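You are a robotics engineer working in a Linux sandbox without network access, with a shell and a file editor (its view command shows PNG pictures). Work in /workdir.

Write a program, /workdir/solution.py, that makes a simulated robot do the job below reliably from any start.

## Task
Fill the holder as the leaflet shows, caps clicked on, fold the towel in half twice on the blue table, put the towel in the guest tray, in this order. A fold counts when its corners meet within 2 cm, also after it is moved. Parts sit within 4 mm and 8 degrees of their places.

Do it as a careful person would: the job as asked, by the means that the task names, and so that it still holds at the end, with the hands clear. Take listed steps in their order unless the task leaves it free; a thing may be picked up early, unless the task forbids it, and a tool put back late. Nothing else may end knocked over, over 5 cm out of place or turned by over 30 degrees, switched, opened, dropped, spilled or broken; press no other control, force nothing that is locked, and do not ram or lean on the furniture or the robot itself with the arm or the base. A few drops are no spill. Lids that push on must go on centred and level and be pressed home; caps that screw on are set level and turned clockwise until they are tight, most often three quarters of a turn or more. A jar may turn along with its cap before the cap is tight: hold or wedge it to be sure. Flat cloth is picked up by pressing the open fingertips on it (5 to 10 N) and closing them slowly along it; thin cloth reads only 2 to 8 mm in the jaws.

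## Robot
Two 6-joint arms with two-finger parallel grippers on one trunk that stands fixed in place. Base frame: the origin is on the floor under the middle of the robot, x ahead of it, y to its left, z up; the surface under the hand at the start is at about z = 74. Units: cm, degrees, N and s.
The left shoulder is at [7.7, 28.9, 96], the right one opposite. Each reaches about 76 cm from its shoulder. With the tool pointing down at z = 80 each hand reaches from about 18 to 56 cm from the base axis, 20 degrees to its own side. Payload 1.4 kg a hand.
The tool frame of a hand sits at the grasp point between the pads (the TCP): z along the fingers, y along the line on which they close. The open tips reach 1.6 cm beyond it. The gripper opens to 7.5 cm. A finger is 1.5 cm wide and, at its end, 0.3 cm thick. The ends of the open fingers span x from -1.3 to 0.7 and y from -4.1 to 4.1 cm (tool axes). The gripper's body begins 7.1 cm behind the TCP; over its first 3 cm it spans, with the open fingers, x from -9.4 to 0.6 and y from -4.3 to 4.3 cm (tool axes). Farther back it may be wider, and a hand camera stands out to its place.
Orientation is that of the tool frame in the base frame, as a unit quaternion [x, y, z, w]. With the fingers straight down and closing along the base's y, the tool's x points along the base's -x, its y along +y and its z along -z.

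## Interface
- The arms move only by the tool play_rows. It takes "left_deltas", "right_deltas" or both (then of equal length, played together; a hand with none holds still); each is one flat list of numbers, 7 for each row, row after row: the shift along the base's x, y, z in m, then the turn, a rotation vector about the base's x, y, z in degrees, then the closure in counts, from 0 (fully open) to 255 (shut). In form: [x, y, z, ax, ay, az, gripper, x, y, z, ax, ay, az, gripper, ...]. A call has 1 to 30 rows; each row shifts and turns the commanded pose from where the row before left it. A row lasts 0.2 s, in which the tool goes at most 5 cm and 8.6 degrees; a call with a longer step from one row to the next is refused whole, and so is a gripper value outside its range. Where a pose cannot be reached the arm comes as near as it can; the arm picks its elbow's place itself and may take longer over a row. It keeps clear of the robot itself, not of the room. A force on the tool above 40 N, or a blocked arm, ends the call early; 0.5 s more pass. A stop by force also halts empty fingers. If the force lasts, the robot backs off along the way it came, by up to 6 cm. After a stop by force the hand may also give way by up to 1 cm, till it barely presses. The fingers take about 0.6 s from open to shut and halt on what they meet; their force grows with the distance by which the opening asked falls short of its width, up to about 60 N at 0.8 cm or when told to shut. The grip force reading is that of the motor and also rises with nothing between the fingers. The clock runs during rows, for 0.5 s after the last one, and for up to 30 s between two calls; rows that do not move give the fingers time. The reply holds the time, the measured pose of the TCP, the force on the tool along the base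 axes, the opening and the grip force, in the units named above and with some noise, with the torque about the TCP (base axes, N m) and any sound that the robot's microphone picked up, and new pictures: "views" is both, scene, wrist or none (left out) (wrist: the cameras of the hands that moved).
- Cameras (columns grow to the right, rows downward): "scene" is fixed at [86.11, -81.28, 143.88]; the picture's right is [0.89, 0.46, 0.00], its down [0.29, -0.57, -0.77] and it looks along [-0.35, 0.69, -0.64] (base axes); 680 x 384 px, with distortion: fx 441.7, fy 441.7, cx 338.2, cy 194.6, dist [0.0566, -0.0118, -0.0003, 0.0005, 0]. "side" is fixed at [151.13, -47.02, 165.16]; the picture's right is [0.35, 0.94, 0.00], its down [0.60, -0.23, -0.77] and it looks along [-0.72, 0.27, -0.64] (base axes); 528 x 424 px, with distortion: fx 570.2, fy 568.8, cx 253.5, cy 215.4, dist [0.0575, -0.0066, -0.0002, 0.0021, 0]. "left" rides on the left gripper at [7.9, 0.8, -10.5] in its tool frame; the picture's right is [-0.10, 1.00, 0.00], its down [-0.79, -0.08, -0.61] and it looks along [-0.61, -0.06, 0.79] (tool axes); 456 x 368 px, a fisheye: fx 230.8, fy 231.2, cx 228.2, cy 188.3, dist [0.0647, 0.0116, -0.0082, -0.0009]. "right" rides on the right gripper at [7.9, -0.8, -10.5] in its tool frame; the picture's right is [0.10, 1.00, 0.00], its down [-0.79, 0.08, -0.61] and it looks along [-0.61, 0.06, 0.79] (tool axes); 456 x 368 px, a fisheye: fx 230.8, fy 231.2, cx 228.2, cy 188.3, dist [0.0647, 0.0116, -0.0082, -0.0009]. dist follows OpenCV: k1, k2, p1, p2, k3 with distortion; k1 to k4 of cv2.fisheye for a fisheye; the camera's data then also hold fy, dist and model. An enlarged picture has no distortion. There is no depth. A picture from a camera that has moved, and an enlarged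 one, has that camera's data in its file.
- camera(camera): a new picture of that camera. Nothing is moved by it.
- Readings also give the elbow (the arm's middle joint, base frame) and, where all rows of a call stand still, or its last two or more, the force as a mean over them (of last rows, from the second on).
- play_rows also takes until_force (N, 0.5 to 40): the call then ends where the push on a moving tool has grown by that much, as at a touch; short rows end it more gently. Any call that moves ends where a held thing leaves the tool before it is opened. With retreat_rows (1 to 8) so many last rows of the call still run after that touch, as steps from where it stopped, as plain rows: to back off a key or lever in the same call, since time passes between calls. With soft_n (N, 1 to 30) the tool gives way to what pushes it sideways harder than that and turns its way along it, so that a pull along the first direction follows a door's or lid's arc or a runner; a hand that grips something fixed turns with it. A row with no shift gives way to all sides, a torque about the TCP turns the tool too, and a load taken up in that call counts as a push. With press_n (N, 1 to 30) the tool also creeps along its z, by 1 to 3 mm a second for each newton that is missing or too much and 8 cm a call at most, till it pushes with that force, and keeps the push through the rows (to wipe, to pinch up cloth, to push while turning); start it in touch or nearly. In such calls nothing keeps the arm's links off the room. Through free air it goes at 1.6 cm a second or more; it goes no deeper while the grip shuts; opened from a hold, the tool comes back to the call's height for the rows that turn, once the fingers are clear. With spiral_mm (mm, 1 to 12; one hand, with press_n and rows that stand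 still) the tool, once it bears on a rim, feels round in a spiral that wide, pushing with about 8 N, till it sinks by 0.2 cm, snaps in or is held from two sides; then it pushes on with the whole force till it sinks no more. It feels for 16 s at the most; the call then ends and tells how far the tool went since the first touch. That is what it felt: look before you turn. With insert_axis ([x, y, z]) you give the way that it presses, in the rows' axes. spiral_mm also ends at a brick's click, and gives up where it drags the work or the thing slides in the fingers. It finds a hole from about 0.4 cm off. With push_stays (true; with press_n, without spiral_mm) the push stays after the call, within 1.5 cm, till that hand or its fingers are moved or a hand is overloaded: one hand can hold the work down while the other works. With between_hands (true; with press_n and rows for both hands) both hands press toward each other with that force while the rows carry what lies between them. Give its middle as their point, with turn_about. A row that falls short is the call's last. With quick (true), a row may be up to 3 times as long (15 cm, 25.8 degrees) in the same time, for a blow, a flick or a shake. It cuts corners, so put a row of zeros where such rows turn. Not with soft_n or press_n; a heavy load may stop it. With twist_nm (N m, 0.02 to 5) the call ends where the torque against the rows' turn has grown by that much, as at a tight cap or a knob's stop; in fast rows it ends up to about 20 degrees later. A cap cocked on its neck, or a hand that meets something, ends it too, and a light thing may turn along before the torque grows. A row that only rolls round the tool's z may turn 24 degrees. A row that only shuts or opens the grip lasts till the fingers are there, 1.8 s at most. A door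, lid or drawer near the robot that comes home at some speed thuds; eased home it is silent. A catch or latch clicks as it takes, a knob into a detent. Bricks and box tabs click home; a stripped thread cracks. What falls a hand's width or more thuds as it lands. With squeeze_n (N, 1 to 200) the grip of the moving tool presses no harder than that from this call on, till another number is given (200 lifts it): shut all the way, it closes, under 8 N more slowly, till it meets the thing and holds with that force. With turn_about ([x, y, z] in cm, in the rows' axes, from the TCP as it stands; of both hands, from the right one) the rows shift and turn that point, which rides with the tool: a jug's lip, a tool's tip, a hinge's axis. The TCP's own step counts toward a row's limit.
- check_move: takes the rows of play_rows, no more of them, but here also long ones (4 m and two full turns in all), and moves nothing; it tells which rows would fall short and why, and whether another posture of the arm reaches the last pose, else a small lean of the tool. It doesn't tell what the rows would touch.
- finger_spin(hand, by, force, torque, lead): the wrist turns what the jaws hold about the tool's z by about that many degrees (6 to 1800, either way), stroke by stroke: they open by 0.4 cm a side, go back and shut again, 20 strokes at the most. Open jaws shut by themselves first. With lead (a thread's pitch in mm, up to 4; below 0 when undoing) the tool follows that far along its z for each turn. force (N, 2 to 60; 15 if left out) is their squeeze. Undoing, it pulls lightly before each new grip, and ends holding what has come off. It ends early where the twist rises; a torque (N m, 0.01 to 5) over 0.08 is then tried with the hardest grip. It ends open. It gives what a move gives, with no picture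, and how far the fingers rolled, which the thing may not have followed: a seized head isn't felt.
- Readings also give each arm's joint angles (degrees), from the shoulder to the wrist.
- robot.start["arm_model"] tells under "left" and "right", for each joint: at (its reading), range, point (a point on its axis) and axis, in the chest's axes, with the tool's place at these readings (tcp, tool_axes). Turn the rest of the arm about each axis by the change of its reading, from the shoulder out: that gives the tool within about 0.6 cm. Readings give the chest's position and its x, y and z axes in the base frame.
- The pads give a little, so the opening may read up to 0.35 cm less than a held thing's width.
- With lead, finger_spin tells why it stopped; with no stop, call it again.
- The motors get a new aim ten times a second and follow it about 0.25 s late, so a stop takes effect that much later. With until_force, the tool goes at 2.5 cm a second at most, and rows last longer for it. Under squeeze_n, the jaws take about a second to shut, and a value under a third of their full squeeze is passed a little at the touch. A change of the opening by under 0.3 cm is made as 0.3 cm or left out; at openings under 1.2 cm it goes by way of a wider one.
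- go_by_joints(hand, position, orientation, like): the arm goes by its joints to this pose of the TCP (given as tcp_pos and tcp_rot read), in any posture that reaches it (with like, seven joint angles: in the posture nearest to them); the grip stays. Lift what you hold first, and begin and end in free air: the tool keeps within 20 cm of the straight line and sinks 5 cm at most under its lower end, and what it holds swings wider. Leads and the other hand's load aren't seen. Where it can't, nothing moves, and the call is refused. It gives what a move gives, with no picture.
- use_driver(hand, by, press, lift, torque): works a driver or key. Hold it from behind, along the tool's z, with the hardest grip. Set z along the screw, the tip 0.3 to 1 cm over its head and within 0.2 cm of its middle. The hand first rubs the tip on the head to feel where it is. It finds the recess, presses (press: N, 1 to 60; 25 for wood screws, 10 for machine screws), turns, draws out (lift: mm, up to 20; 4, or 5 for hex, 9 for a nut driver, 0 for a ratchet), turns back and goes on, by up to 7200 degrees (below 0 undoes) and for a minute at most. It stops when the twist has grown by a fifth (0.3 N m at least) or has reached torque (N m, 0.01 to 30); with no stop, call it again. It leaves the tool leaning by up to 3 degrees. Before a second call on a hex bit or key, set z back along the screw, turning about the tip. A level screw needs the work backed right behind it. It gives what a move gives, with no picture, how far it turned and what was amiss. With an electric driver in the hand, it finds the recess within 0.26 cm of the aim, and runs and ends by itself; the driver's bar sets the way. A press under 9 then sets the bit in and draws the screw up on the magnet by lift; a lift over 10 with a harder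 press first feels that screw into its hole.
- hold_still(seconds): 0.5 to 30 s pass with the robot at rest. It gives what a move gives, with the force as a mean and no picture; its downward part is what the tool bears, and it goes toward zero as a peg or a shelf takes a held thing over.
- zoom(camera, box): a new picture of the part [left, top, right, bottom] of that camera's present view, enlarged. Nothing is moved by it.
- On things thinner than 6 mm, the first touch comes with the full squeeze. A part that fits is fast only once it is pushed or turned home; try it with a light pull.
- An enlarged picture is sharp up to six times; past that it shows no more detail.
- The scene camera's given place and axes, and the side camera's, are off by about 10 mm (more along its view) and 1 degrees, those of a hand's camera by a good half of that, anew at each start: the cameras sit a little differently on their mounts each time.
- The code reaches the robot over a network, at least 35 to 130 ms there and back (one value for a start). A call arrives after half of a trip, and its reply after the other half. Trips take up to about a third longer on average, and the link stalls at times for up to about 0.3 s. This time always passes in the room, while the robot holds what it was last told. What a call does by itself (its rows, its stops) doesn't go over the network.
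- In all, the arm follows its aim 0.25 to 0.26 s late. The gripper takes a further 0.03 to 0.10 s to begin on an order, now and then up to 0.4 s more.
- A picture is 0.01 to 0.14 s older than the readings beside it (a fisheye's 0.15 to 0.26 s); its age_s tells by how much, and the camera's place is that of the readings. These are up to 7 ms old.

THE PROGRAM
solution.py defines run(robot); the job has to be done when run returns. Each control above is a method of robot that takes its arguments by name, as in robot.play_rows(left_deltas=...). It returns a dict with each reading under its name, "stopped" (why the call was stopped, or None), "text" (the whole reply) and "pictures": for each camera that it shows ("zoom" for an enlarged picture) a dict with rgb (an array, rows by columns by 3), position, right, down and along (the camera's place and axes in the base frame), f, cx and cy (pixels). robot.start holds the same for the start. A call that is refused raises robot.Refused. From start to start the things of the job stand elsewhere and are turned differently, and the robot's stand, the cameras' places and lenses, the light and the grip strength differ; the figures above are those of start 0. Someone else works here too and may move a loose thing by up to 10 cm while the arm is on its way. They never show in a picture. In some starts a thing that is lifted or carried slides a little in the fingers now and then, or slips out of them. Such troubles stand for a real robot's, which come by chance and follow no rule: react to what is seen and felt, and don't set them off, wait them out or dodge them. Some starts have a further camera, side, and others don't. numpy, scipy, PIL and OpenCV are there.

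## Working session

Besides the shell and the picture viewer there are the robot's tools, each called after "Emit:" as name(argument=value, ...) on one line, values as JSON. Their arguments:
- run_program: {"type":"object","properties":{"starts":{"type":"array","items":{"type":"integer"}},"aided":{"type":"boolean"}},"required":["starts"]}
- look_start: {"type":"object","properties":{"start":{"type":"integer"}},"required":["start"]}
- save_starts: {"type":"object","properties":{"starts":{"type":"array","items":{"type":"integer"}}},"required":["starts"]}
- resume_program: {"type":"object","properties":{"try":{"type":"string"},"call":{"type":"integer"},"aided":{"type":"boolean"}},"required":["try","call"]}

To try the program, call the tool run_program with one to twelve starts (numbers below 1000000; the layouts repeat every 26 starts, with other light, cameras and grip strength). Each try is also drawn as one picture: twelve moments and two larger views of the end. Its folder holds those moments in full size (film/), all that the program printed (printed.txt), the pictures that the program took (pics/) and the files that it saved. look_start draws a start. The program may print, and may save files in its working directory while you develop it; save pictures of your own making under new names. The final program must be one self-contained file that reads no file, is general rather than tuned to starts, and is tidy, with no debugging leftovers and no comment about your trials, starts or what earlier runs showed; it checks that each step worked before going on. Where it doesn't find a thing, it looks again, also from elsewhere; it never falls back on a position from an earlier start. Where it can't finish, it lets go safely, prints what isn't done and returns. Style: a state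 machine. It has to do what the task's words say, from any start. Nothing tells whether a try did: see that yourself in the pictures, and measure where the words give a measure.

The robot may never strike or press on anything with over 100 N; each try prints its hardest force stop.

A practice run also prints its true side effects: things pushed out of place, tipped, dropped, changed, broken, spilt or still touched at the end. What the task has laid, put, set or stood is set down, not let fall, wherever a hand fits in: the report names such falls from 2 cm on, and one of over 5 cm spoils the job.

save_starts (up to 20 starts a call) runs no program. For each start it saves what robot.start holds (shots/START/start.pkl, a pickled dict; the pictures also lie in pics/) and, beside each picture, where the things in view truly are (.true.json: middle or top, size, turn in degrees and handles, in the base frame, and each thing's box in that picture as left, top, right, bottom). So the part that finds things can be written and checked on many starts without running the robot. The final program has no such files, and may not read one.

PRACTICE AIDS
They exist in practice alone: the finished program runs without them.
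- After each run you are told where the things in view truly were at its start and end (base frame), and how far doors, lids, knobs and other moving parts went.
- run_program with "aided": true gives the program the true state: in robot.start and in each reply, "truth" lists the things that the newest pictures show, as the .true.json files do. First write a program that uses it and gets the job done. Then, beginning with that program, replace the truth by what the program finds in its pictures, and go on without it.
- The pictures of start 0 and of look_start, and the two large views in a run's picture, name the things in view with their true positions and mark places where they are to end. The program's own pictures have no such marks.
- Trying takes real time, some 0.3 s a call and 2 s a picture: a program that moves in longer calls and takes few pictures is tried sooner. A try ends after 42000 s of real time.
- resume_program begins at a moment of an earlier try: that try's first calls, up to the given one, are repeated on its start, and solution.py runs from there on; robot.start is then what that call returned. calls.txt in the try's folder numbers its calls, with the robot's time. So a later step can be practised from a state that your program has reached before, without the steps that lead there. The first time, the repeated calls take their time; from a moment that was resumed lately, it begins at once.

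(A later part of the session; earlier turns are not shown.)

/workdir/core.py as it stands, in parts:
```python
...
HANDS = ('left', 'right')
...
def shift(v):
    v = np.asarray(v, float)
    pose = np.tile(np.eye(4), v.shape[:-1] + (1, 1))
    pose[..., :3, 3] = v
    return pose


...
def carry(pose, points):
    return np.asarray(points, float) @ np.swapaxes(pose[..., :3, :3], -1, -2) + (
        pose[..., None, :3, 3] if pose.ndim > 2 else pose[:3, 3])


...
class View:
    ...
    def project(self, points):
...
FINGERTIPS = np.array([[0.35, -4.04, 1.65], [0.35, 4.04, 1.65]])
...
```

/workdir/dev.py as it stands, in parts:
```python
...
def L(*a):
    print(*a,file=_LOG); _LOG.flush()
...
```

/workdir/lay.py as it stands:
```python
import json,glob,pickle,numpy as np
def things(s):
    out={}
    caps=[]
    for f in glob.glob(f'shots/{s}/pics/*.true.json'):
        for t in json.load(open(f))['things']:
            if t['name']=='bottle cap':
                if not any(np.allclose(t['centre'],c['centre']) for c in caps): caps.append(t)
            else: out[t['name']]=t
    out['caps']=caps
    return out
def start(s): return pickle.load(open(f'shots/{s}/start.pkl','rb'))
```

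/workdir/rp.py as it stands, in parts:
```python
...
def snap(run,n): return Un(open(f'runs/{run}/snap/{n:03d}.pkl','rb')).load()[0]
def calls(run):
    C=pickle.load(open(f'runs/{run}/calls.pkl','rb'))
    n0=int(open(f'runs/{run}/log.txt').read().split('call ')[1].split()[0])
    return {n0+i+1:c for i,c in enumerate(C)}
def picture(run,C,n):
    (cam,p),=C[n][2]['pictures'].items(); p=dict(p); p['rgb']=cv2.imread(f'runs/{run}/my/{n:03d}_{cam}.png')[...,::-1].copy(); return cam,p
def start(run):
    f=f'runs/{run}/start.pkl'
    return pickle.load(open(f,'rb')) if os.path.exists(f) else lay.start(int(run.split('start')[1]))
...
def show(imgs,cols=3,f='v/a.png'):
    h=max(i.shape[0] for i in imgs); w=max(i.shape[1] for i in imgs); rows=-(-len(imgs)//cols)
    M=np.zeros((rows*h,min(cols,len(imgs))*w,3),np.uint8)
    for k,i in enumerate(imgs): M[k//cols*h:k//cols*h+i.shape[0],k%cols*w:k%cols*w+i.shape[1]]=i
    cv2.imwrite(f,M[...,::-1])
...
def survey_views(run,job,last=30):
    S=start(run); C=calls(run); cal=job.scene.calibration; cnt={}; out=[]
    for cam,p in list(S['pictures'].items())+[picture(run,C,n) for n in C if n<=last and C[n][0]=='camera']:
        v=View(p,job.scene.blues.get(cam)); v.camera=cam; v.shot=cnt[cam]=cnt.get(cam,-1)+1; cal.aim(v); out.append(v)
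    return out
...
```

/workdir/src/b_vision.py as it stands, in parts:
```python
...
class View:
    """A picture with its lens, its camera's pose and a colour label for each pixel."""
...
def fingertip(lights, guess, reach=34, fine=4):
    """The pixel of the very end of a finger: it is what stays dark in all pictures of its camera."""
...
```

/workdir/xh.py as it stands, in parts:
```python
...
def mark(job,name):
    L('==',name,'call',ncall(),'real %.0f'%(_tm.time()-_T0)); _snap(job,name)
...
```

```bash
cd /workdir && cat src/c_calibration.py; python - <<'E'
from rp import *
run='057_start81'; C=calls(run)
print([(t['name'][:14],t['centre']) for t in start(run)['truth'] if 'centre' in t])
ims=[picture(run,C,n)[1] for n in (3,5,7,9,11,13,31,33)]+[cv2.resize(start(run)['pictures']['scene']['rgb'],(456,258))]
show(ims,3)
E
```

```text
# ---------------------------------------------------------------------------------------------
# Calibration: the errors of arms and cameras and the places of things, fitted to all pictures
# ---------------------------------------------------------------------------------------------

FINGERTIPS = np.array([[0.35, -4.04, 1.65], [0.35, 4.04, 1.65]])


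class Calibration:
    """A bundle adjustment over the unknowns of each arm, each fixed camera and each landmark."""

    JOINTS, SAG, BASE, MOUNT, DRIFT = slice(0, 6), slice(6, 8), slice(8, 14), slice(14, 20), slice(20, 26)
    ARM_SIGMA = ([1.5, 1.5, 1.5, 3.5, 3.5, 3.5] + [0.04, 0.3] + [1.2, 1.2, 1.2, 0.6, 0.6, 0.01]
                 + [0.5, 0.5, 1.2] + [0.6] * 3 + [0.05] * 3 + [0.15] * 3)
    ARM_MEAN = [0] * 6 + [0.06, 0.35] + [0, 0, 0, 0, -0.5, 0] + [0] * 12
    SAG_OF_JOINT = np.array([[0, 1, 1, 0, 0, 0], [0, 0, 0, 1, 1, 0]], float)

    def __init__(self):
        self.values, self.means, self.sigmas = np.zeros(0), np.zeros(0), np.zeros(0)
        self.covariance = np.zeros((0, 0))
        self.linkages = {hand: Linkage(hand) for hand in HANDS}
        self.blocks = {hand: self.add_unknowns(self.ARM_MEAN, self.ARM_SIGMA) for hand in HANDS}
        self.shots = {}
        self.bearings = []
        self.lights = {hand: [] for hand in HANDS}
        self.mounts, self.tips = {}, {}

    def add_unknowns(self, means, sigmas):
        old = len(self.values)
        self.values, self.means = np.r_[self.values, means], np.r_[self.means, means]
        self.sigmas = np.r_[self.sigmas, sigmas]
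        covariance = np.diag(self.sigmas ** 2)
        covariance[:old, :old] = self.covariance
        self.covariance = covariance
        return np.arange(old, len(self.values))

    def add_landmark(self, x, y, yaw=0.0, sigma=30.0, yaw_sigma=30.0):
        return self.add_unknowns([x, y, yaw], [sigma, sigma, yaw_sigma])

    def landmark(self, mark, z=TABLE_Z):
        return flat_pose(*self.values[mark], z)

    def add_shot(self, camera, view, angles=None):
        """Notes a picture; sightings that follow belong to it."""
        if camera not in self.blocks:
            self.blocks[camera] = self.add_unknowns([0] * 6, [1.0, 1.0, 1.5, 1.0, 1.0, 1.0])
        if camera in HANDS:
            linkage = self.linkages[camera]
            shot = (inverse(linkage.tool(angles)) @ view.given, angles, linkage.torques(angles))
            self.values[self.blocks[camera][self.DRIFT]] = 0
        else:
            shot = (view.given,)
        self.shots.setdefault(camera, []).append(shot)
        view.camera, view.shot = camera, len(self.shots[camera]) - 1
        self.aim(view)

    def aim(self, view):
        view.pose = self.cameras(view.camera)[0][view.shot]

    def add_fingertips(self, view, tool):
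        """The open fingertips show where the camera truly sits on the hand."""
        lights = self.lights[view.camera]
        if len(lights) < 12:
            lights.append(view.image.max(-1) / view.blue[2])
            guesses = view.project(carry(view.pose @ inverse(view.given) @ tool, FINGERTIPS))
            pixels = [fingertip(lights, guess) for guess in guesses]
            if len(lights) > 2 and all(pixel is not None for pixel in pixels):
                self.mounts[view.camera], self.tips[view.camera] = inverse(tool) @ view.given, view.bearing(pixels)

    def add_bearing(self, view, mark, offset, point, spread):
        """Notes that a point of a landmark was seen toward this point, as sharply as the spread says."""
        pixel = view.project(point)
        bearing = view.bearing(pixel)
        per_pixel = np.linalg.pinv((view.bearing(pixel + np.eye(2) * 0.5) - bearing).T * 2)
        noise = np.linalg.inv(spread + 1e-3 * np.eye(2)) * 1.5 + np.eye(2) * (0.25 ** 2 + (0.03 * view.scale(point)) ** 2)
        weight = np.linalg.inv(np.linalg.cholesky(noise)) @ per_pixel @ (np.eye(3) - np.outer(bearing, bearing))
        self.bearings.append((view.camera, view.shot, mark, np.asarray(offset, float), weight))

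    def base_error(self, hand):
        base = shift(self.linkages[hand].base)
        return base @ twist(self.values[self.blocks[hand][self.BASE]]) @ inverse(base)

    def joint_errors(self, hand, torques):
        values = self.values[self.blocks[hand]]
        return values[self.JOINTS] + values[self.SAG] @ self.SAG_OF_JOINT * torques

    def true_links(self, hand, angles):
        linkage = self.linkages[hand]
        return self.base_error(hand) @ linkage.links(angles + self.joint_errors(hand, linkage.torques(angles)))

    def angles_for(self, hand, pose):
        """The joint readings at which the tool truly has this pose, and the slack that they leave."""
        linkage = self.linkages[hand]
        true, stretch = linkage.solve(inverse(self.base_error(hand)) @ pose)
        angles = true - self.joint_errors(hand, linkage.torques(true))
        return angles, np.minimum(np.minimum(linkage.slack(angles), linkage.slack(true) + 2), 3 * stretch)

    def cameras(self, camera):
        """Poses of all shots of a camera, and their motion (shift, spin) for each of its unknowns."""
        values = self.values[self.blocks[camera]]
        columns = [np.array(column) for column in zip(*self.shots[camera])]

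        def hinges(axes, points):
            return np.radians(np.concatenate([np.cross(points, axes), axes + 0 * points], -1))

        def free(poses):
            axes = np.swapaxes(poses[..., :3, :3], -1, -2)
            return np.concatenate([np.concatenate([axes, 0 * axes], -1), hinges(axes, place(poses)[..., None, :])], -2)

        if camera not in HANDS:
            poses = columns[0] @ twist(values)
            return poses, free(poses)
        mounts, angles, torques = columns
        linkage = self.linkages[camera]
        links = self.base_error(camera) @ linkage.links(angles + self.joint_errors(camera, torques))
        poses = links[:, 6] @ mounts @ twist(values[self.MOUNT])
        poses[-1] = poses[-1] @ twist(values[self.DRIFT])
        joints = hinges(linkage.joint_axes(links), place(links)[:, :6])
        base = np.broadcast_to(free(shift(linkage.base + values[self.BASE][:3])), joints.shape)
        newest = (np.arange(len(poses)) == len(poses) - 1)[:, None, None]
        sag = self.SAG_OF_JOINT @ (joints * torques[..., None])
        return poses, np.concatenate([joints, sag, base, free(poses), free(poses) * newest], 1)

    def sight_lines(self, camera, shots, marks, offsets):
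        """Points as seen from the camera (base axes), their slopes for all unknowns, and its poses."""
        poses, motions = (array[shots] for array in self.cameras(camera))
        x, y, yaw = self.values[marks].T
        arms = (turn(2, yaw)[:, :3, :3] @ offsets[..., None])[..., 0]
        points = arms + np.c_[x, y, 0 * x]
        slopes, rows = np.zeros((len(points), 3, len(self.values))), np.arange(len(points))
        moved = motions[..., :3] + np.cross(motions[..., 3:], points[:, None])
        slopes[:, :, self.blocks[camera]] = -np.swapaxes(moved, 1, 2)
        slopes[rows, 0, marks[:, 0]] = slopes[rows, 1, marks[:, 1]] = 1
        slopes[rows, :, marks[:, 2]] = np.radians(np.cross(UP, arms))
        return points - place(poses), slopes, poses

    def doubt(self, view, mark, offset):
        """Covariance of a landmark's point across the line of sight of this picture."""
        lines, slopes, _ = self.sight_lines(view.camera, [view.shot], mark[None], np.array([offset], float))
        across = np.eye(3) - np.outer(unit(lines[0]), unit(lines[0]))
        return across @ slopes[0] @ self.covariance @ slopes[0].T @ across

    def tip_misses(self, hand, mount):
        local = carry(inverse(self.mounts[hand] @ twist(mount)), FINGERTIPS)
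        return (unit(local) - self.tips[hand]).ravel() / 0.002

    def solve(self, rounds=2):
        for remaining in range(rounds, 0, -1):
            normal, pull = np.diag(self.sigmas ** -2), (self.means - self.values) / self.sigmas ** 2
            for camera in self.shots:
                seen = [bearing[1:] for bearing in self.bearings if bearing[0] == camera]
                if not seen:
                    continue
                shots, marks, offsets, weights = (np.array(column) for column in zip(*seen))
                lines, slopes, poses = self.sight_lines(camera, shots, marks, offsets)
                weights = weights @ np.swapaxes(poses[:, :3, :3], 1, 2) / norm(lines)[:, None, None]
                misses = (weights @ lines[..., None])[..., 0]
                trust = (1 + (norm(misses) / (2.5 * 3 ** max(remaining - 2, 0))) ** 2) ** -0.5
                slopes = (weights @ slopes * trust[:, None, None]).reshape(-1, len(self.values))
                normal += slopes.T @ slopes
                pull -= slopes.T @ (misses * trust[:, None]).ravel()
            for hand in self.mounts:
                block = self.blocks[hand][self.MOUNT]
                misses = self.tip_misses(hand, self.values[block])
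                slopes = np.array([self.tip_misses(hand, self.values[block] + nudge) - misses
                                   for nudge in np.eye(6) * 1e-3]).T / 1e-3
                normal[np.ix_(block, block)] += slopes.T @ slopes
                pull[block] -= slopes.T @ misses
            self.covariance = np.linalg.inv(normal)
            self.values = self.values + self.covariance @ pull


[('mini shampoo b', [51.7, 18.0, 77.6]), ('mini hair oil ', [76.4, 18.5, 77.6]), ('mini body wash', [32.2, 11.8, 77.6]), ('mini lotion bo', [62.8, 14.0, 77.6]), ('talc shaker', [52.3, 7.5, 77.3]), ('bottle cap', [45.7, 26.6, 74.8]), ('bottle cap', [54.1, 23.5, 74.8]), ('bottle cap', [52.6, 38.8, 74.8]), ('bottle cap', [46.7, 10.9, 74.8]), ('towel', [46.9, -14.5, 76.3]), ('bottle holder', [62.5, -7.0, 75.2]), ('guest tray', [48.1, -42.3, 75.4])]Traceback (most recent call last):
  File "<stdin>", line 5, in <module>
  File "/workdir/rp.py", line 28, in show
    h=max(i.shape[0] for i in imgs); w=max(i.shape[1] for i in imgs); rows=-(-len(imgs)//cols)
  File "/workdir/rp.py", line 28, in <genexpr>
    h=max(i.shape[0] for i in imgs); w=max(i.shape[1] for i in imgs); rows=-(-len(imgs)//cols)
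          ^^^^^^^
AttributeError: 'dict' object has no attribute 'shape'
```

View /workdir/v/a.png

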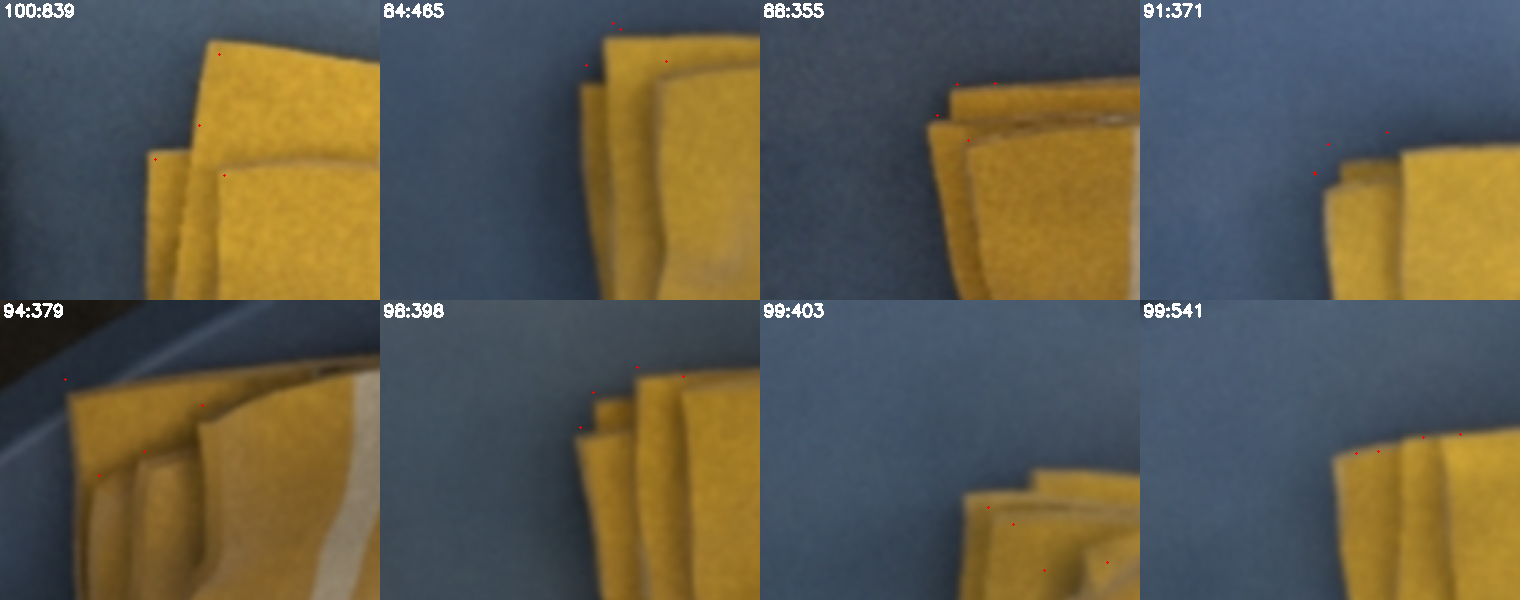

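```bash
cd /workdir && cat src/d_scene.py
```

```text
# ---------------------------------------------------------------------------------------------
# The scene: what stands where
# ---------------------------------------------------------------------------------------------

HOLDER_HALF = np.array([14.3, 3.0])
HOLDER_TOP = TABLE_Z + 2.4
SEAT_Z = TABLE_Z + 0.8
HOLES = np.outer(np.arange(-2, 3) * 5.6, [1, 0, 0])
PALE = {WHITE: 1.0, OTHER: 1.0}
PLATE = np.r_[grid([-13.8, -8.4, -2.8, 2.8, 8.4, 13.8], [-2.4, -1.2, 0, 1.2, 2.4])]
HOLDER_PLAN = [((HOLES[k] + CIRCLE[::3] * 1.9)[:, :2], {**dict.fromkeys(RING_COLOURS[k], 0.05), k: 0.12})
               for k in BOTTLES]
HOLDER_PLAN += [(PLATE, {WHITE: 0.25, OTHER: 0.25, TABLE: -0.15}),
                (np.r_[grid(np.arange(-12, 13, 3), [-5.5, 5.5]), grid([-16.5, 16.5], [-2, 0, 2])],
                 {TABLE: 0.15, YELLOW: 0.1, WHITE: -0.1})]

TRAY_HALF = np.array([10.0, 13.5])
TRAY_Z = TABLE_Z + 1.6
TRAY_RIM = np.r_[grid([-1, 1], np.linspace(-0.8, 0.8, 7)), grid(np.linspace(-0.8, 0.8, 7), [-1, 1])]
TRAY_PLAN = [(np.concatenate([TRAY_RIM * (TRAY_HALF - inward) for inward in (0.2, 0.9, 2)]),
              {BROWN: 0.5, ORANGE: 0.5, TABLE: -0.5}),
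             (np.concatenate([TRAY_RIM * (TRAY_HALF + outward) for outward in (0.6, 1.3, 2, 2.8)]),
              {BROWN: -0.3, ORANGE: -0.3, TABLE: 0.4, YELLOW: 0.2})]
# The leaflet leans back from its foot, which lies along its own x.
LEAFLET_PLAN = [(grid(np.linspace(-19, 19, 14), [1, 2]), {WHITE: 0.3, OTHER: 0.2, TABLE: -0.3}),
                (grid([-19.8, 19.8], [0.6, 1.2]), {WHITE: 0.2, OTHER: 0.15, TABLE: -0.2}),
                (grid(np.linspace(-19, 19, 14), [-0.8]), {TABLE: 0.3}),
                (grid([-22.2, 22.2], [0.6, 1.2]), {TABLE: 0.2})]
# The table lies on the +y side of its near edge.
EDGE_PLAN = [(grid(np.linspace(-30, 30, 21), [0.7, 2]), {TABLE: 0.5}),
             (grid(np.linspace(-30, 30, 21), [-0.7, -2]), {TABLE: -0.5, WHITE: 0.5, OTHER: 0.5})]


def box_gap(pose, low, high, points):
    """Signed distance of points from a box given in the axes of a pose."""
    local = carry(inverse(pose), points)
    beyond = np.maximum(np.subtract(low, local), np.subtract(local, high))
    return norm(np.maximum(beyond, 0)) + np.minimum(beyond.max(-1), 0)


def post_gap(centre, radius, top, points):
    aside, above = norm(points[..., :2] - centre[:2]) - radius, points[..., 2] - top
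    return np.hypot(np.maximum(aside, 0), np.maximum(above, 0)) + np.minimum(np.maximum(aside, above), 0)


def leaflet_gap(pose, points, half_width=21.0):
    before_face = carry(inverse(pose), points) @ [0, -0.9, 0.43]
    return np.maximum(box_gap(pose, (-half_width, 0, -5), (half_width, 19.5, 26.5), points), before_face)


def body_gap(points):
    """Distance of points from the robot's beam, its mast and the feet of its arms."""
    gap = box_gap(np.eye(4), (-9, -43.3, 78), (16.3, 43.3, 86.2), points)
    for centre, radius, top in (((0, 0), 4.5, 200), ((6.5, 30), 5.4, 103), ((6.5, -30), 5.4, 103)):
        gap = np.minimum(gap, post_gap(np.array(centre), radius, top, points))
    return gap


class Thing:
    """A bottle or a cap that rests on the table or, once seated, stands in the holder."""

    def __init__(self, kind, mark, support, attitude):
        self.kind, self.mark, self.support, self.attitude = kind, mark, support, attitude
        self.seated = self.capped = False
        self.failures = self.checks = self.votes = 0

    @property
    def known(self):
        """Whether it has been seen well enough to be gripped; a fallen cap or shaker must have shown an end."""
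        return self.support > 1.2 and (self.votes > 0 or self.attitude != 90 or self.kind not in (CAP, PURPLE))

    @property
    def z(self):
        return SEAT_Z if self.seated else TABLE_Z

    @property
    def local(self):
        """Its pose in the axes of its landmark."""
        return resting(self.kind, UP * self.z, 0, self.attitude)

    @property
    def offset(self):
        """The point of its landmark by which it is followed."""
        return carry(self.local, 6.2 * UP if self.seated else middle_of(self.kind))

    @property
    def size(self):
        """Radius and height of a post that encloses it."""
        if self.attitude == 90:
            return (1.5, 2.5) if self.kind == CAP else (3.8, 3.2)
        return (1.25, 1.7) if self.kind == CAP else (1.6, 8.0 if self.capped else 7.2)

    @property
    def shape(self):
        if not self.seated:
            return shape_of(self.kind)
        body = (((1.6, 3.8),) + (SHAKER if self.kind == PURPLE else BODY)[2:], (self.kind,), 4.0)
        top = (tuple((r, z + 6.2) for r, z in LID) if self.capped else NECK, (WHITE,), -1)
        return [body] if self.kind == PURPLE else [body, top]


class Scene:
    """Keeps track of the holder, the bottles and the caps in every picture that is taken."""

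    def __init__(self):
        self.calibration = Calibration()
        self.things = []
        self.holder_mark = None
        self.holder_support = 0.0
        self.blues = {}
        self.table = self.leaflet = self.tray = None
        self.heap = np.zeros((0, 3))
        self.cells = grid(np.arange(0, 85, 2.5), np.arange(-55, 85, 2.5), [TABLE_Z])
        self.searched = np.zeros(len(self.cells), bool)
        self.sought, self.last_known = BOTTLES + (CAP,), {}

    @property
    def holder(self):
        return self.calibration.landmark(self.holder_mark)

    def hole(self, kind):
        return at_height(carry(self.holder, HOLES[kind]), SEAT_Z)

    def foot(self, thing):
        return at_height(self.calibration.values[thing.mark], thing.z)

    def heading(self, thing):
        return self.calibration.values[thing.mark][2]

    def pose(self, thing):
        return self.calibration.landmark(thing.mark, 0) @ thing.local

    def loose(self, kind):
        """The things of a kind that rest on the table and have been seen well, best first."""
        things = [thing for thing in self.things if thing.kind == kind and not thing.seated and thing.known]
        return sorted(things, key=lambda thing: -thing.support)[:4 if kind == CAP else 1]

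    def seated(self, kind):
        return next((thing for thing in self.things if thing.kind == kind and thing.seated), None)

    def add(self, kind, foot, support, sigma=30.0, heading=0.0, attitude=0):
        if attitude == -90:
            heading, attitude = heading + 180, 90
        self.things.append(Thing(kind, self.calibration.add_landmark(*foot[:2], heading, sigma, 10), support, attitude))
        return self.things[-1]

    def renew(self, thing, foot, sigma):
        thing.mark = self.calibration.add_landmark(*foot[:2], self.heading(thing), sigma, 10)

    def reverse(self, thing):
        """The thing's ends have been mistaken for each other."""
        if thing.attitude == 90:
            thing.mark = self.calibration.add_landmark(*self.foot(thing)[:2], self.heading(thing) + 180, 0.3, 8)
        else:
            thing.attitude = 180 - thing.attitude
        thing.votes = 1

    def renew_holder(self, plan=None, sigma=0.25):
        """From now on the holder, with all that is in it, may stand a little (or quite) elsewhere."""
        old = self.holder
        plan = self.calibration.values[self.holder_mark] if plan is None else plan
        self.holder_mark = self.calibration.add_landmark(*plan, sigma, 4 * sigma)
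        for thing in self.things:
            if thing.seated:
                self.renew(thing, carry(self.holder @ inverse(old), self.foot(thing)), sigma)

    def fixture_gap(self, points, hollow=False):
        """Distance from the holder, the leaflet and the tray; of a hollow tray only the rim counts."""
        if self.holder_mark is None:
            return np.full(np.shape(points)[:-1], 99.0)
        gap = box_gap(self.holder, np.r_[-HOLDER_HALF, -5], np.r_[HOLDER_HALF, 2.4], points)
        if self.tray is not None:
            tray = box_gap(self.tray, np.r_[-TRAY_HALF, -5], np.r_[TRAY_HALF, 2.8], points)
            gap = np.minimum(gap, np.hypot(tray.clip(0), self.within_tray(points).clip(0)) if hollow else tray)
        if self.leaflet is not None:
            gap = np.minimum(gap, leaflet_gap(self.leaflet, points))
        return gap

    def within_tray(self, points):
        """How far points lie in from the tray's rim."""
        return (TRAY_HALF - 0.6 - abs(carry(inverse(self.tray), points)[..., :2])).min(-1)

    def gap(self, points, skip=(), hollow=False):
        """Distance from everything on the table but the towel; an unseen leaflet is taken to be wide and near."""
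        gap = self.fixture_gap(points, hollow)
        if self.leaflet is None and self.holder_mark is not None:
            gap = np.minimum(gap, leaflet_gap(self.holder @ shift([0, 4, 0]), points, 36.0))
        for thing in self.things:
            if thing not in skip and thing.support > 0.45:
                radius, height = thing.size
                gap = np.minimum(gap, post_gap(self.foot(thing), radius, thing.z + height, points))
        return gap

    def heap_gap(self, points):
        """Distance of points from the crumpled towel."""
        if not len(self.heap):
            return np.full(np.shape(points)[:-1], 99.0)
        return cKDTree(self.heap).query(points, distance_upper_bound=8)[0].clip(0, 8) - 0.8

    def inset(self, points):
        """How far points lie in from the table's near edge."""
        return carry(inverse(self.table), points)[..., 1]

    def find_fixtures(self, views):
        """Finds the table's near edge, the leaflet, the tray and the crumpled towel in these pictures."""
        for view in views:
            self.calibration.aim(view)
        holder, yaw = self.holder, self.calibration.values[self.holder_mark][2]
        plan, score = match_plan(views, TABLE_Z, EDGE_PLAN, carry(holder, [0, -32, 0]), 10, yaw + np.arange(-30, 31, 1.5))
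        if score > 0.6:
            self.table = flat_pose(*plan)
        plan, score = match_plan(views, TABLE_Z, LEAFLET_PLAN, carry(holder, [0, 12, 0]), 20, yaw + np.arange(-20, 21, 2))
        if score > 0.55:
            self.leaflet = flat_pose(*plan)
        self.find_tray(views, carry(holder, [25, -10, 0]), 30)
        self.find_heap(views)

    def find_heap(self, views):
        cells = carry(self.holder, grid(np.arange(-55, 40, 1.5), np.arange(-36, 12, 1.5), np.arange(0.5, 9, 1.5)))
        labels = np.array([view.label_at(cells) for view in views])
        seen, yellow = (labels < DARK).sum(0), (labels == YELLOW).sum(0)
        self.heap = cells[(yellow >= np.maximum(2, 0.6 * seen)) & ((labels == TABLE).sum(0) <= 0.08 * seen)]

    def find_tray(self, views, around, reach):
        plan, _ = match_plan(views, TRAY_Z, TRAY_PLAN, around, reach, np.arange(-90, 90, 5), 0.8)
        plan, score = match_plan(views, TRAY_Z, TRAY_PLAN, plan, 2, plan[2] + np.arange(-5, 6), 0.3)
        if score > 0.3:
            self.tray = flat_pose(*plan)
        return score > 0.3

    def tray_moved(self, views):
        """Where bare table shows in the tray's place, the tray is looked for anew."""
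        rim = carry(self.tray, np.c_[TRAY_RIM * (TRAY_HALF - 1.8), np.full(len(TRAY_RIM), TRAY_Z - TABLE_Z)])
        moved = max(np.sum(view.label_at(rim) == TABLE) for view in views) > 3
        return moved and self.find_tray(views, place(self.tray), 14)

    def view(self, camera, picture, angles=None):
        view = View(picture, self.blues.get(camera))
        self.blues.setdefault(camera, view.blue)
        self.calibration.add_shot(camera, view, angles)
        return view

    def observe(self, view, covers=()):
        """Takes in a picture. The covers are outlines of what the hands hold."""
        sightings = [sighting for kind in self.sought for sighting in detect(view, kind, kind in self.last_known)
                     if not any(inside(hull, sighting.pixel[None], 2)[0] for hull in covers)]
        self.lock_on(view, sightings)
        seen = self.track(view, covers)
        if self.holder_mark is None or self.holder_gone(view):
            self.search_holder(view)
        for thing in seen:
            if thing.votes < 0 and not thing.seated:
                self.reverse(thing)
        self.forget_missing(view, seen)
        self.add_new(view, sightings)
        if view.camera in HANDS:
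            near = norm(self.cells - view.eye) < 42
            self.searched |= near & (view.label_at(self.cells) == TABLE) & (view.label_at(self.cells + UP) == TABLE)
        return seen

    def lose(self, thing, point):
        """A thing is no longer where it was."""
        if thing in self.things:
            self.things.remove(thing)
        self.search_anew(thing.kind, point)

    def search_anew(self, kind, point):
        self.last_known[kind] = at_height(point, TABLE_Z)
        self.searched &= norm(self.cells - self.last_known[kind]) > 22

    def place_to_search(self, kind):
        """A doubtful sighting of a missing thing, else the nearest part of the table not yet seen bare."""
        for thing in self.things:
            if thing.kind == kind and not thing.seated and not thing.known and thing.checks < 1 + 2 * thing.support:
                thing.checks += 1
                return self.foot(thing) + middle_of(kind)
        usual = carry(self.holder, [-18, -16, 0])
        cells = self.cells + UP
        free = ~self.searched & (self.inset(cells) > 1) & (self.gap(cells) > 1) & (self.heap_gap(cells) > 0.5)
        free &= (carry(inverse(self.holder), cells)[:, 1] < 25) & (body_gap(cells + 7 * UP) > -4)
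        if not free.any():
            return None
        crowd = np.array([len(near) for near in cKDTree(cells[free]).query_ball_point(cells[free], 6)])
        best = cells[free][np.argmin(norm(cells[free] - self.last_known.get(kind, usual)) - 0.5 * crowd)]
        self.searched |= norm(cells - best) < 4
        return best

    def sigma(self, view, mark, offset):
        return np.sqrt(np.trace(self.calibration.doubt(view, mark, offset)))

    def candidates(self, view, sighting):
        """The known things that a sighting could be."""
        ray, matches = view.ray(sighting.pixel), []
        for thing in self.things:
            if thing.kind == sighting.kind and thing.attitude % 180 == sighting.attitude:
                line = carry(self.pose(thing), middle_of(thing.kind)) - view.eye
                miss = line - ray * norm(line)
                doubt = self.calibration.doubt(view, thing.mark, thing.offset) + 0.3 ** 2 * np.eye(3)
                if miss @ np.linalg.solve(doubt, miss) < 14:
                    matches.append(thing)
        return matches

    def lock_on(self, view, sightings):
        """While the camera's pose is in doubt, bottles, holder and caps settle it roughly in turn."""
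        calibration, count = self.calibration, len(self.calibration.bearings)
        for kinds in (BOTTLES, (), (CAP,)):
            before = len(calibration.bearings)
            for sighting in sightings:
                matches = self.candidates(view, sighting) if sighting.kind in kinds else []
                for thing in matches if len(matches) == 1 else []:
                    if not thing.seated and self.sigma(view, thing.mark, thing.offset) > 0.25:
                        spread = 3 * sighting.quality * np.eye(2)
                        calibration.add_bearing(view, thing.mark, thing.offset, sighting.point(view), spread)
            if not kinds and self.holder_mark is not None:
                self.lock_on_holder(view)
            if len(calibration.bearings) > before:
                calibration.solve(4)
                calibration.aim(view)
        del calibration.bearings[count:]

    def lock_on_holder(self, view):
        sigma = self.sigma(view, self.holder_mark, UP * HOLDER_TOP)
        if sigma > 0.25:
            x, y, yaw = self.calibration.values[self.holder_mark]
            plan, score = match_plan([view], HOLDER_TOP, HOLDER_PLAN, (x, y), min(2 + 4 * sigma, 12),
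                                     yaw + np.arange(-8, 9, 2), 0.35)
            if score > 0.55:
                for hole in HOLES[::4]:
                    self.calibration.add_bearing(view, self.holder_mark, hole + UP * HOLDER_TOP,
                                                 carry(flat_pose(*plan, HOLDER_TOP), hole), np.eye(2))

    def fit_things(self, view, covers):
        hulls = {thing: hulls_of(view, thing.shape, self.pose(thing))
                 for thing in self.things if thing.support > 1.2}
        fits = []
        for thing in self.things:
            foot = self.foot(thing)
            if view.label_at(at_height(foot, thing.offset[2])) == UNSEEN or norm(foot - view.eye) < 5:
                continue
            nearer = [hull for other in hulls if norm(self.foot(other) - view.eye) < norm(foot - view.eye)
                      for hull in hulls[other]]
            pose, quality, spread = spot(view, thing.shape, self.pose(thing), 0.6, nearer + list(covers))
            firmness = np.linalg.eigvalsh(spread)[0]
            if firmness > 2.5 and quality > (0.3 if thing.seated else 0.36 if firmness > 5.5 else 0.6):
                thing.votes = min(thing.votes + end_vote(view, thing.kind, pose), 2)
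                for along in (-2, 2) if thing.attitude == 90 else (0,):
                    offset = thing.offset + (along, 0, 0)
                    fits.append((thing, offset, carry(pose @ inverse(thing.local), offset), spread))
        if self.holder_mark is not None:
            covers = list(covers) + [hull for parts in hulls.values() for hull in parts]
            for kind in BOTTLES:
                centre = at_height(self.hole(kind), HOLDER_TOP)
                if view.scale(centre) * unit(view.eye - centre)[2] > 2.2:
                    pose, quality, spread = spot(view, [(RING, RING_COLOURS[kind], -1)], shift(centre), 0.6, covers)
                    if quality > 0.65 and np.linalg.eigvalsh(spread)[0] > 3:
                        fits.append((None, HOLES[kind] + UP * HOLDER_TOP, place(pose), spread))
        return fits

    def track(self, view, covers):
        """Fits each known outline where it is expected. What has shifted gets a new landmark."""
        calibration, count = self.calibration, len(self.calibration.bearings)
        fits = [(thing, offset, view.project(point), spread)
                for thing, offset, point, spread in self.fit_things(view, covers)]
        for second_go in (False, True):
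            del calibration.bearings[count:]
            for thing, offset, pixel, spread in fits:
                mark = thing.mark if thing else self.holder_mark
                point = view.eye + view.ray(pixel) * norm(carry(calibration.landmark(mark, 0), offset) - view.eye)
                calibration.add_bearing(view, mark, offset, point, spread)
            calibration.solve()
            calibration.aim(view)
            if second_go or not self.renew_shifted(view, fits):
                break
        seen = list(dict.fromkeys(fit[0] for fit in fits if fit[0]))
        for thing in seen:
            thing.support += 0.8
        self.holder_support += sum(fit[0] is None for fit in fits)
        return seen

    def renew_shifted(self, view, fits):
        rings_off, renewed = [], False
        for thing, offset, pixel, spread in fits:
            point = carry(self.calibration.landmark(thing.mark if thing else self.holder_mark, 0), offset)
            off = norm(view.project(point) - pixel) > 1.5 + 0.22 * view.scale(point)
            if thing is None:
                rings_off.append(off)
            elif thing.seated and norm(self.foot(thing) - self.hole(thing.kind)) > 0.7:
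                self.renew(thing, self.hole(thing.kind), 0.2)
                renewed = True
            elif off and np.linalg.eigvalsh(spread)[0] > 8:
                self.renew(thing, self.foot(thing), 0.25 if thing.seated else 1.0)
                renewed = True
        if sum(rings_off) > max(1, len(rings_off) / 2):
            self.renew_holder(sigma=1.0)
            renewed = True
        return renewed

    def share(self, view, thing, colours):
        """How much of a thing's core shows these colours."""
        core = solid(shape_of(thing.kind)[0][0]) * 0.6 + middle_of(thing.kind) * 0.4
        return np.isin(view.label_at(carry(self.pose(thing), core)), colours).mean()

    def shows(self, view, thing):
        return thing in view.seen or self.share(view, thing, shape_of(thing.kind)[0][1]) > 0.9

    def absent(self, views, bottle):
        """Whether the pictures show the place of a seated bottle's shoulder without its colour."""
        foot = self.foot(bottle)
        labels = np.array([view.label_at(foot + 5.6 * UP + 1.3 * CIRCLE) for view in views])
        return np.sum(labels < DARK) > 30 and np.sum(labels == bottle.kind) < 3

    def forget_missing(self, view, seen):
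        for thing in list(self.things):
            if thing not in seen and not thing.seated:
                bare = self.share(view, thing, TABLE) > 0.6 and self.sigma(view, thing.mark, thing.offset) < 1.0
                if bare and thing.support > 1.2:
                    self.lose(thing, self.foot(thing))
                elif bare or (thing.support < 1.2 and self.fixture_gap(self.foot(thing) + UP) < 0):
                    self.things.remove(thing)

    def add_new(self, view, sightings):
        for sighting in sightings:
            kind, point = sighting.kind, sighting.point(view)
            rivals = [thing for thing in self.things if kind in (CAP, thing.kind)
                      and (thing.support > 1.2 or thing.kind != kind or thing.attitude == sighting.attitude)]
            hulls = [hull for thing in rivals for hull in hulls_of(view, thing.shape, self.pose(thing))]
            if self.holder_mark is not None:
                corners = grid(*np.outer(HOLDER_HALF, [-1, 1]), [0, 2.4])
                hulls.append(view.hull(carry(self.holder, corners)))
            if self.candidates(view, sighting) or any(inside(hull, sighting.pixel[None])[0] for hull in hulls):
                continue
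            if self.leaflet is not None and leaflet_gap(self.leaflet, np.linspace(point, view.eye, 40)).min() < 0:
                continue
            thing = self.add(kind, point, sighting.quality, 30.0, sighting.heading, sighting.attitude)
            self.calibration.add_bearing(view, thing.mark, thing.offset, point, sighting.spread * sighting.quality)
        self.calibration.solve(1)

    def holder_gone(self, view):
        labels = view.label(view.project(carry(self.holder, np.c_[PLATE * (1, 0.6), np.full(len(PLATE), 2.4)])))
        return np.sum(labels == TABLE) > 6 and self.sigma(view, self.holder_mark, UP * HOLDER_TOP) < 0.7

    def search_holder(self, view):
        if self.holder_mark is None or self.holder_support < 4:
            plan, _ = match_plan([view], HOLDER_TOP, HOLDER_PLAN, (52, 5), 36, np.arange(-180, 180, 4), 0.5)
        else:
            x, y, yaw = self.calibration.values[self.holder_mark]
            plan, _ = match_plan([view], HOLDER_TOP, HOLDER_PLAN, (x, y), 14, yaw + np.arange(-48, 49, 4), 0.5)
        plan, score = match_plan([view], HOLDER_TOP, HOLDER_PLAN, plan, 1.5, plan[2] + np.arange(-3, 3.5, 1), 0.2)
        if score < 0.6:
            return
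        if self.holder_mark is None:
            self.holder_mark = self.calibration.add_landmark(*plan)
        else:
            self.renew_holder(plan, 1.0)
        for hole in HOLES[::4]:
            self.calibration.add_bearing(view, self.holder_mark, hole + UP * HOLDER_TOP,
                                         carry(flat_pose(*plan, HOLDER_TOP), hole), 0.5 * np.eye(2))
        self.calibration.solve()
```

```bash
cd /workdir && python - <<'E'
from rp import *
run='057_start81'; C=calls(run); job=snap(run,34); cal=job.scene.calibration
print({h:cal.values[cal.blocks[h]] for h in cal.blocks})
V=survey_views(run,job,33); T=np.array([t['centre'] for t in start(run)['truth'] if 'centre' in t])
ims=[]
for v in V:
    if v.camera=='right':
        im=np.clip(v.image,0,255).astype(np.uint8).copy()
        for p in v.project(T): cv2.circle(im,tuple(int(x) for x in p),2,(255,0,0),-1)
        n=[int(b[2][0]) for b in cal.bearings if b[0]=='right' and b[1]==v.shot]; print(v.shot,n); ims.append(im)
print([(t.kind,t.mark[0]) for t in job.scene.things],job.scene.holder_mark)
show(ims,3)
E
```

```text
{'left': array([-0.32,  0.95, -0.18,  1.31,  2.6 , -1.3 , -0.  ,  0.49,  0.72, -0.73,  0.15, -0.15, -0.46, -0.  , -0.49, -0.19, -0.42, -0.32,  0.21, -0.24, -0.02, -0.03, -0.04,  0.18,  0.02,  0.01]), 'right': array([ 1.88,  0.34,  1.91, -0.14, -9.86, 15.38,  0.03,  1.73, -0.87,  2.22,  4.59, -1.15,  0.28,  0.  ,  1.64, -1.33,  2.44,  0.3 , -1.36, 19.58,  0.08,  0.09, -0.01, -0.26,  0.28,  0.19]), 'side': array([ 0.08,  0.24, -1.69, -0.19, -0.08, -0.67]), 'scene': array([-0.22, -0.21,  0.62, -0.48, -0.  , -0.59])}
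0 [61, 67, 76, 85, 88, 58, 58, 91]
1 [61, 64, 70, 73, 58, 58, 58, 58]
2 [64, 70]
3 [94]
4 [97, 100, 103]
5 [106, 109, 112, 115, 118, 121, 124]
6 [127, 130, 133]
7 [160, 163, 166, 169]
8 [163, 163, 166, 166, 169, 172]
[(1, 64), (0, 136), (3, 139), (5, 148), (5, 151), (2, 154), (3, 160), (4, 163), (5, 166), (5, 169), (5, 172)] [58 59 60]
```

View /workdir/v/a.png

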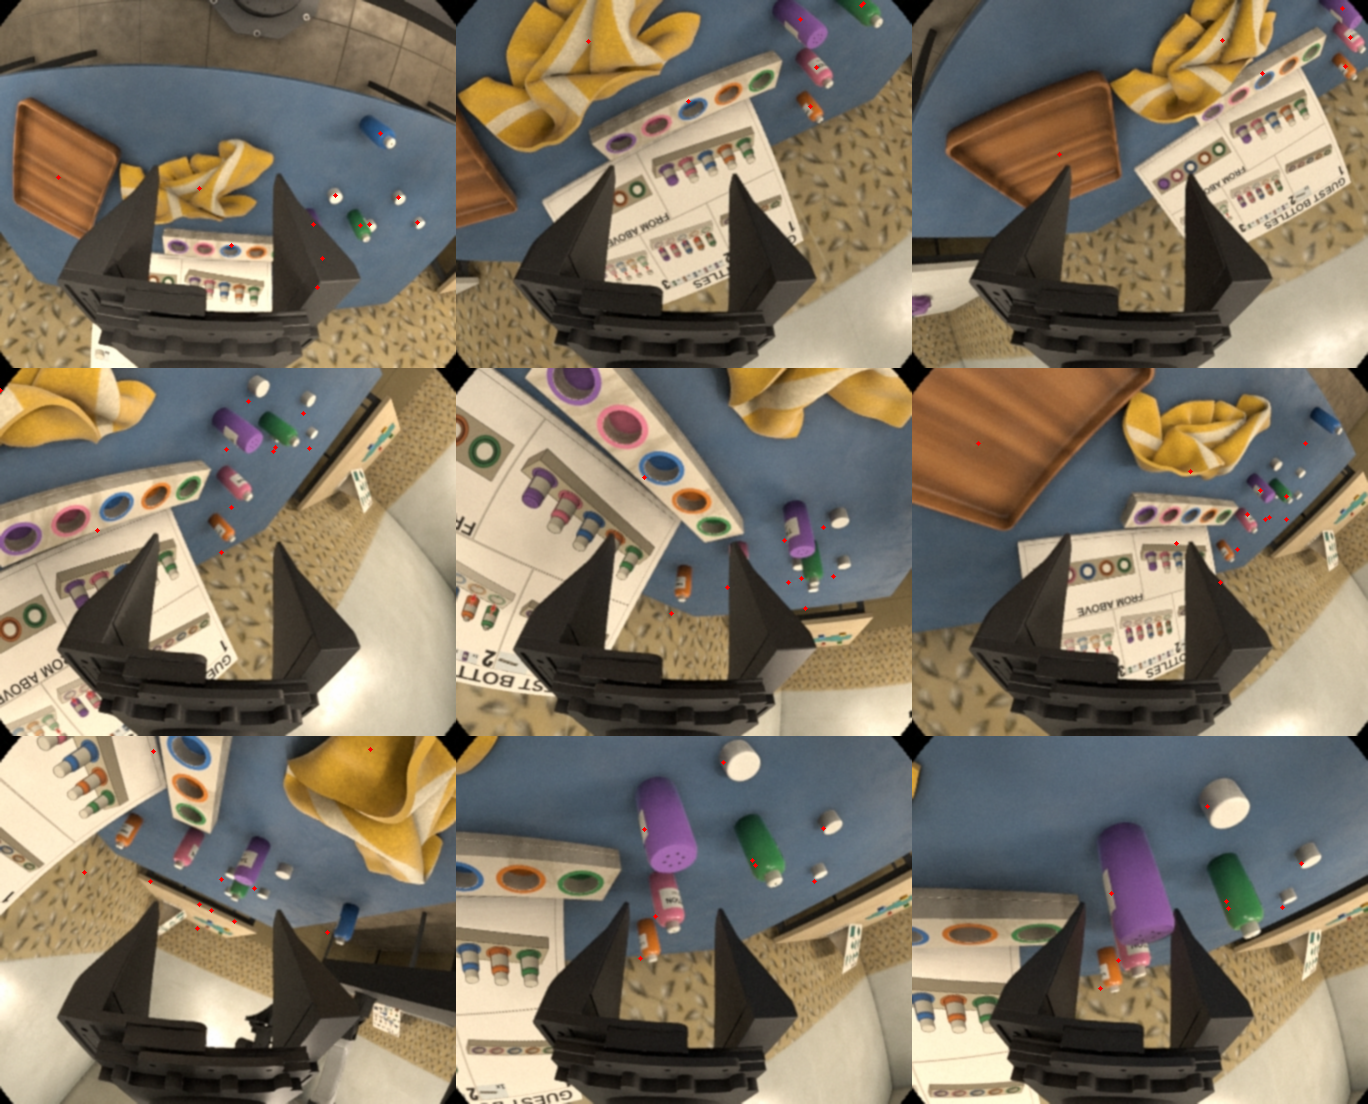

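```bash
cd /workdir && grep -n "def fingertip" -A32 src/b_vision.py; cat > ft.py <<'E'
from rp import *
for run in sorted(glob.glob('runs/05[67]_*')):
    run=run[5:]; C=calls(run); S=start(run)
    for hand in HANDS:
        P=[(S['pictures'][hand],S)]+[(picture(run,C,n)[1],C[n-1][2]) for n in C if n<27 and C[n][0]=='camera' and C[n][1]['camera']==hand]
        lights=[]; out=[]; blue=None
        for p,r in P:
            v=View(p,blue); blue=v.blue if blue is None else blue
            tool=shift(r[hand+'_tcp_pos']); tool[:3,:3]=Rotation.from_quat(r[hand+'_tcp_rot']).as_matrix()
            lights.append(v.image.max(-1)/v.blue[2]); g=v.project(carry(tool,FINGERTIPS)); px=[fingertip(lights,x) for x in g]
            if len(lights) in (3,7): out.append(None if any(x is None for x in px) else (np.array(px)-g).round(0).astype(int).ravel().tolist())
        print(run[9:],hand[0],*out,end=' | ')
    print()
E
python ft.py
```

```text
396:def fingertip(lights, guess, reach=34, fine=4):
397-    """The pixel of the very end of a finger: it is what stays dark in all pictures of its camera."""
398-    left, top = int(guess[0]) - reach, int(guess[1]) - reach
399-    patches = np.array([light[top:top + 3 * reach, left:left + 2 * reach] for light in lights])
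400-    brightest, light = (cv2.resize(patch, None, fx=fine, fy=fine, interpolation=cv2.INTER_CUBIC)
401-                        for patch in (patches.max(0), patches.mean(0)))
402-    _, blobs = cv2.connectedComponents((brightest < 0.65).astype(np.uint8))
403-    sizes = np.bincount(blobs[-1], minlength=2)[1:]
404-    finger = blobs == sizes.argmax() + 1
405-    row = finger.any(1).argmax()
406-    if not sizes.any() or row < 5 * fine or finger[row:row + 6 * fine].sum() > 45 * fine ** 2:
407-        return None
408-    column = int(np.flatnonzero(finger[row]).mean())
409-    corner = np.array([max(0, column - 7 * fine), row - 4 * fine])
410-    window = np.s_[corner[1]:row + 7 * fine, corner[0]:column + 7 * fine]
411-    near = cv2.dilate(finger.astype(np.uint8), np.ones((4 * fine + 1,) * 2, np.uint8))[window] > 0
412-    light = light[window]
413-    rows, columns = np.nonzero(near & (light < (np.median(light[~near]) + np.median(light[finger[window]])) / 2))
414-    end = rows <= rows.min() + 2 * fine
415-    tip = rows.min() + np.searchsorted(np.cumsum(np.bincount(rows[end] - rows.min())), fine * fine)
416-    return (corner + [columns[end].mean() + 0.5, tip + 0.5]) / fine - 0.5 + [left, top]
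417-
418-
52 l [6, 8, 4, 8] [6, 9, 2, 10] | 52 r [14, -2, 14, -2] [14, -2, 14, -2] | 
53 l [11, 5, 1, 6] [10, 4, 1, 5] | 53 r [-6, 0, -12, -1] [-6, 0, -12, -1] | 
54 l [1, -5, 5, -7] | 54 r [6, 7, -1, 6] [6, 6, -2, 5] | 
56 l [12, -5, 4, -4] [12, -5, 5, -4] | 56 r [8, -14, 10, -14] | 
57 l [-1, 1, -3, 3] [0, 1, -3, 3] | 57 r [7, -8, 4, -7] [6, -8, 3, -7] | 
59 l [0, 6, 0, 7] [1, 5, 1, 6] | 59 r [0, -3, -3, -3] | 
60 l [-1, -6, -2, -7] [-1, -6, -2, -7] | 60 r [-3, -2, 3, -3] [-3, -1, 3, -1] | 
64 l [5, 1, 5, 1] [5, 1, 4, 0] | 64 r [0, 1, -8, 0] [0, 1, -7, 0] | 
66 l [11, -7, 2, -8] [11, -7, 2, -8] | 66 r [4, 5, 4, 6] [4, 4, 4, 5] | 
70 l [0, 0, -9, 0] | 70 r [3, -3, -3, -4] [3, -3, -3, -4] | 
71 l [-9, -8, -6, -8] [-9, -7, -6, -8] | 71 r [-6, -9, -10, -10] [-7, -9, -11, -10] | 
76 l [6, -2, 7, 1] | 76 r [-7, -13, 0, -12] [-6, -13, 1, -13] | 
100 l [2, 8, 0, 9] [2, 7, 1, 8] | 100 r None [-7, -1, -6, -1] | 
81 l [8, 1, 6, 3] [8, 1, 6, 2] | 81 r [-31, 62, -14, 1] None | 
84 l [7, 2, 8, 3] [7, 2, 7, 3] | 84 r [8, 3, -7, 0] [8, 4, -7, 1] | 
87 l [-1, 9, -11, 11] [-2, 10, -12, 11] | 87 r [1, -1, -10, -2] [0, -2, -10, -3] | 
88 l [13, -1, 3, 0] [12, -1, 2, 0] | 88 r [-13, -3, -8, -4] [-13, -3, -8, -3] | 
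89 l [2, -10, -4, -11] [2, -11, -3, -12] | 89 r [-1, -2, -3, -2] [-2, -1, -4, -1] | 
91 l [3, -11, 5, -9] [3, -10, 4, -8] | 91 r [-8, -11, -8, -10] [-7, -11, -7, -11] | 
93 l [5, -3, 1, -3] | 93 r [-2, -3, -8, -4] [-1, -3, -7, -3] | 
94 l [2, -13, 7, -12] [1, -13, 5, -13] | 94 r [-2, -6, 0, -7] [-1, -6, 1, -7] | 
95 l [5, 2, 2, 1] [6, 1, 3, 1] | 95 r [-5, 0, 4, 1] [-5, 0, 5, 1] | 
98 l [10, -7, 13, -6] [11, -6, 13, -5] | 98 r [4, 4, 3, 4] [3, 2, 2, 2] | 
99 l [-3, -6, 1, -6] [-2, -5, 1, -6] | 99 r [2, -13, 1, -12] [1, -13, 1, -12] | 
```

```bash
cd /workdir && cat > ft2.py <<'E'
from rp import *
ims=[]
for run,hand in (('057_start81','right'),('057_start81','left'),('057_start100','right'),('057_start84','right')):
    C=calls(run); S=start(run)
    P=[(S['pictures'][hand],S)]+[(picture(run,C,n)[1],C[n-1][2]) for n in C if n<27 and C[n][0]=='camera' and C[n][1]['camera']==hand]
    blue=View(P[0][0]).blue; L=np.array([(lambda v:v.image.max(-1)/v.blue[2])(View(p,blue)) for p,r in P]); print(blue,[View(p,blue).blue[2].round() for p,r in P])
    for a in (L[:3].max(0),L.max(0),np.sort(L,0)[-2]): ims.append(cv2.resize(cv2.applyColorMap((a[130:270,100:330]*160).clip(0,255).astype(np.uint8),cv2.COLORMAP_TURBO)[...,::-1]*(1-(abs(a[130:270,100:330]-.65)<.02)[...,None]).astype(np.uint8),None,fx=1.7,fy=1.7,interpolation=0))
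show(ims,3)
E
python ft2.py
```

```text
[ -0.15   0.11 122.46] [122.0, 98.0, 103.0, 118.0, 111.0, 102.0, 117.0]
[ -0.18   0.16 104.81] [105.0, 100.0, 102.0, 97.0, 106.0, 100.0, 104.0]
[ -0.19   0.17 102.33] [102.0, 80.0, 86.0, 95.0, 92.0, 93.0, 94.0]
[-0.2  0.2 98.7] [99.0, 99.0, 109.0, 107.0, 106.0, 108.0, 98.0]
```

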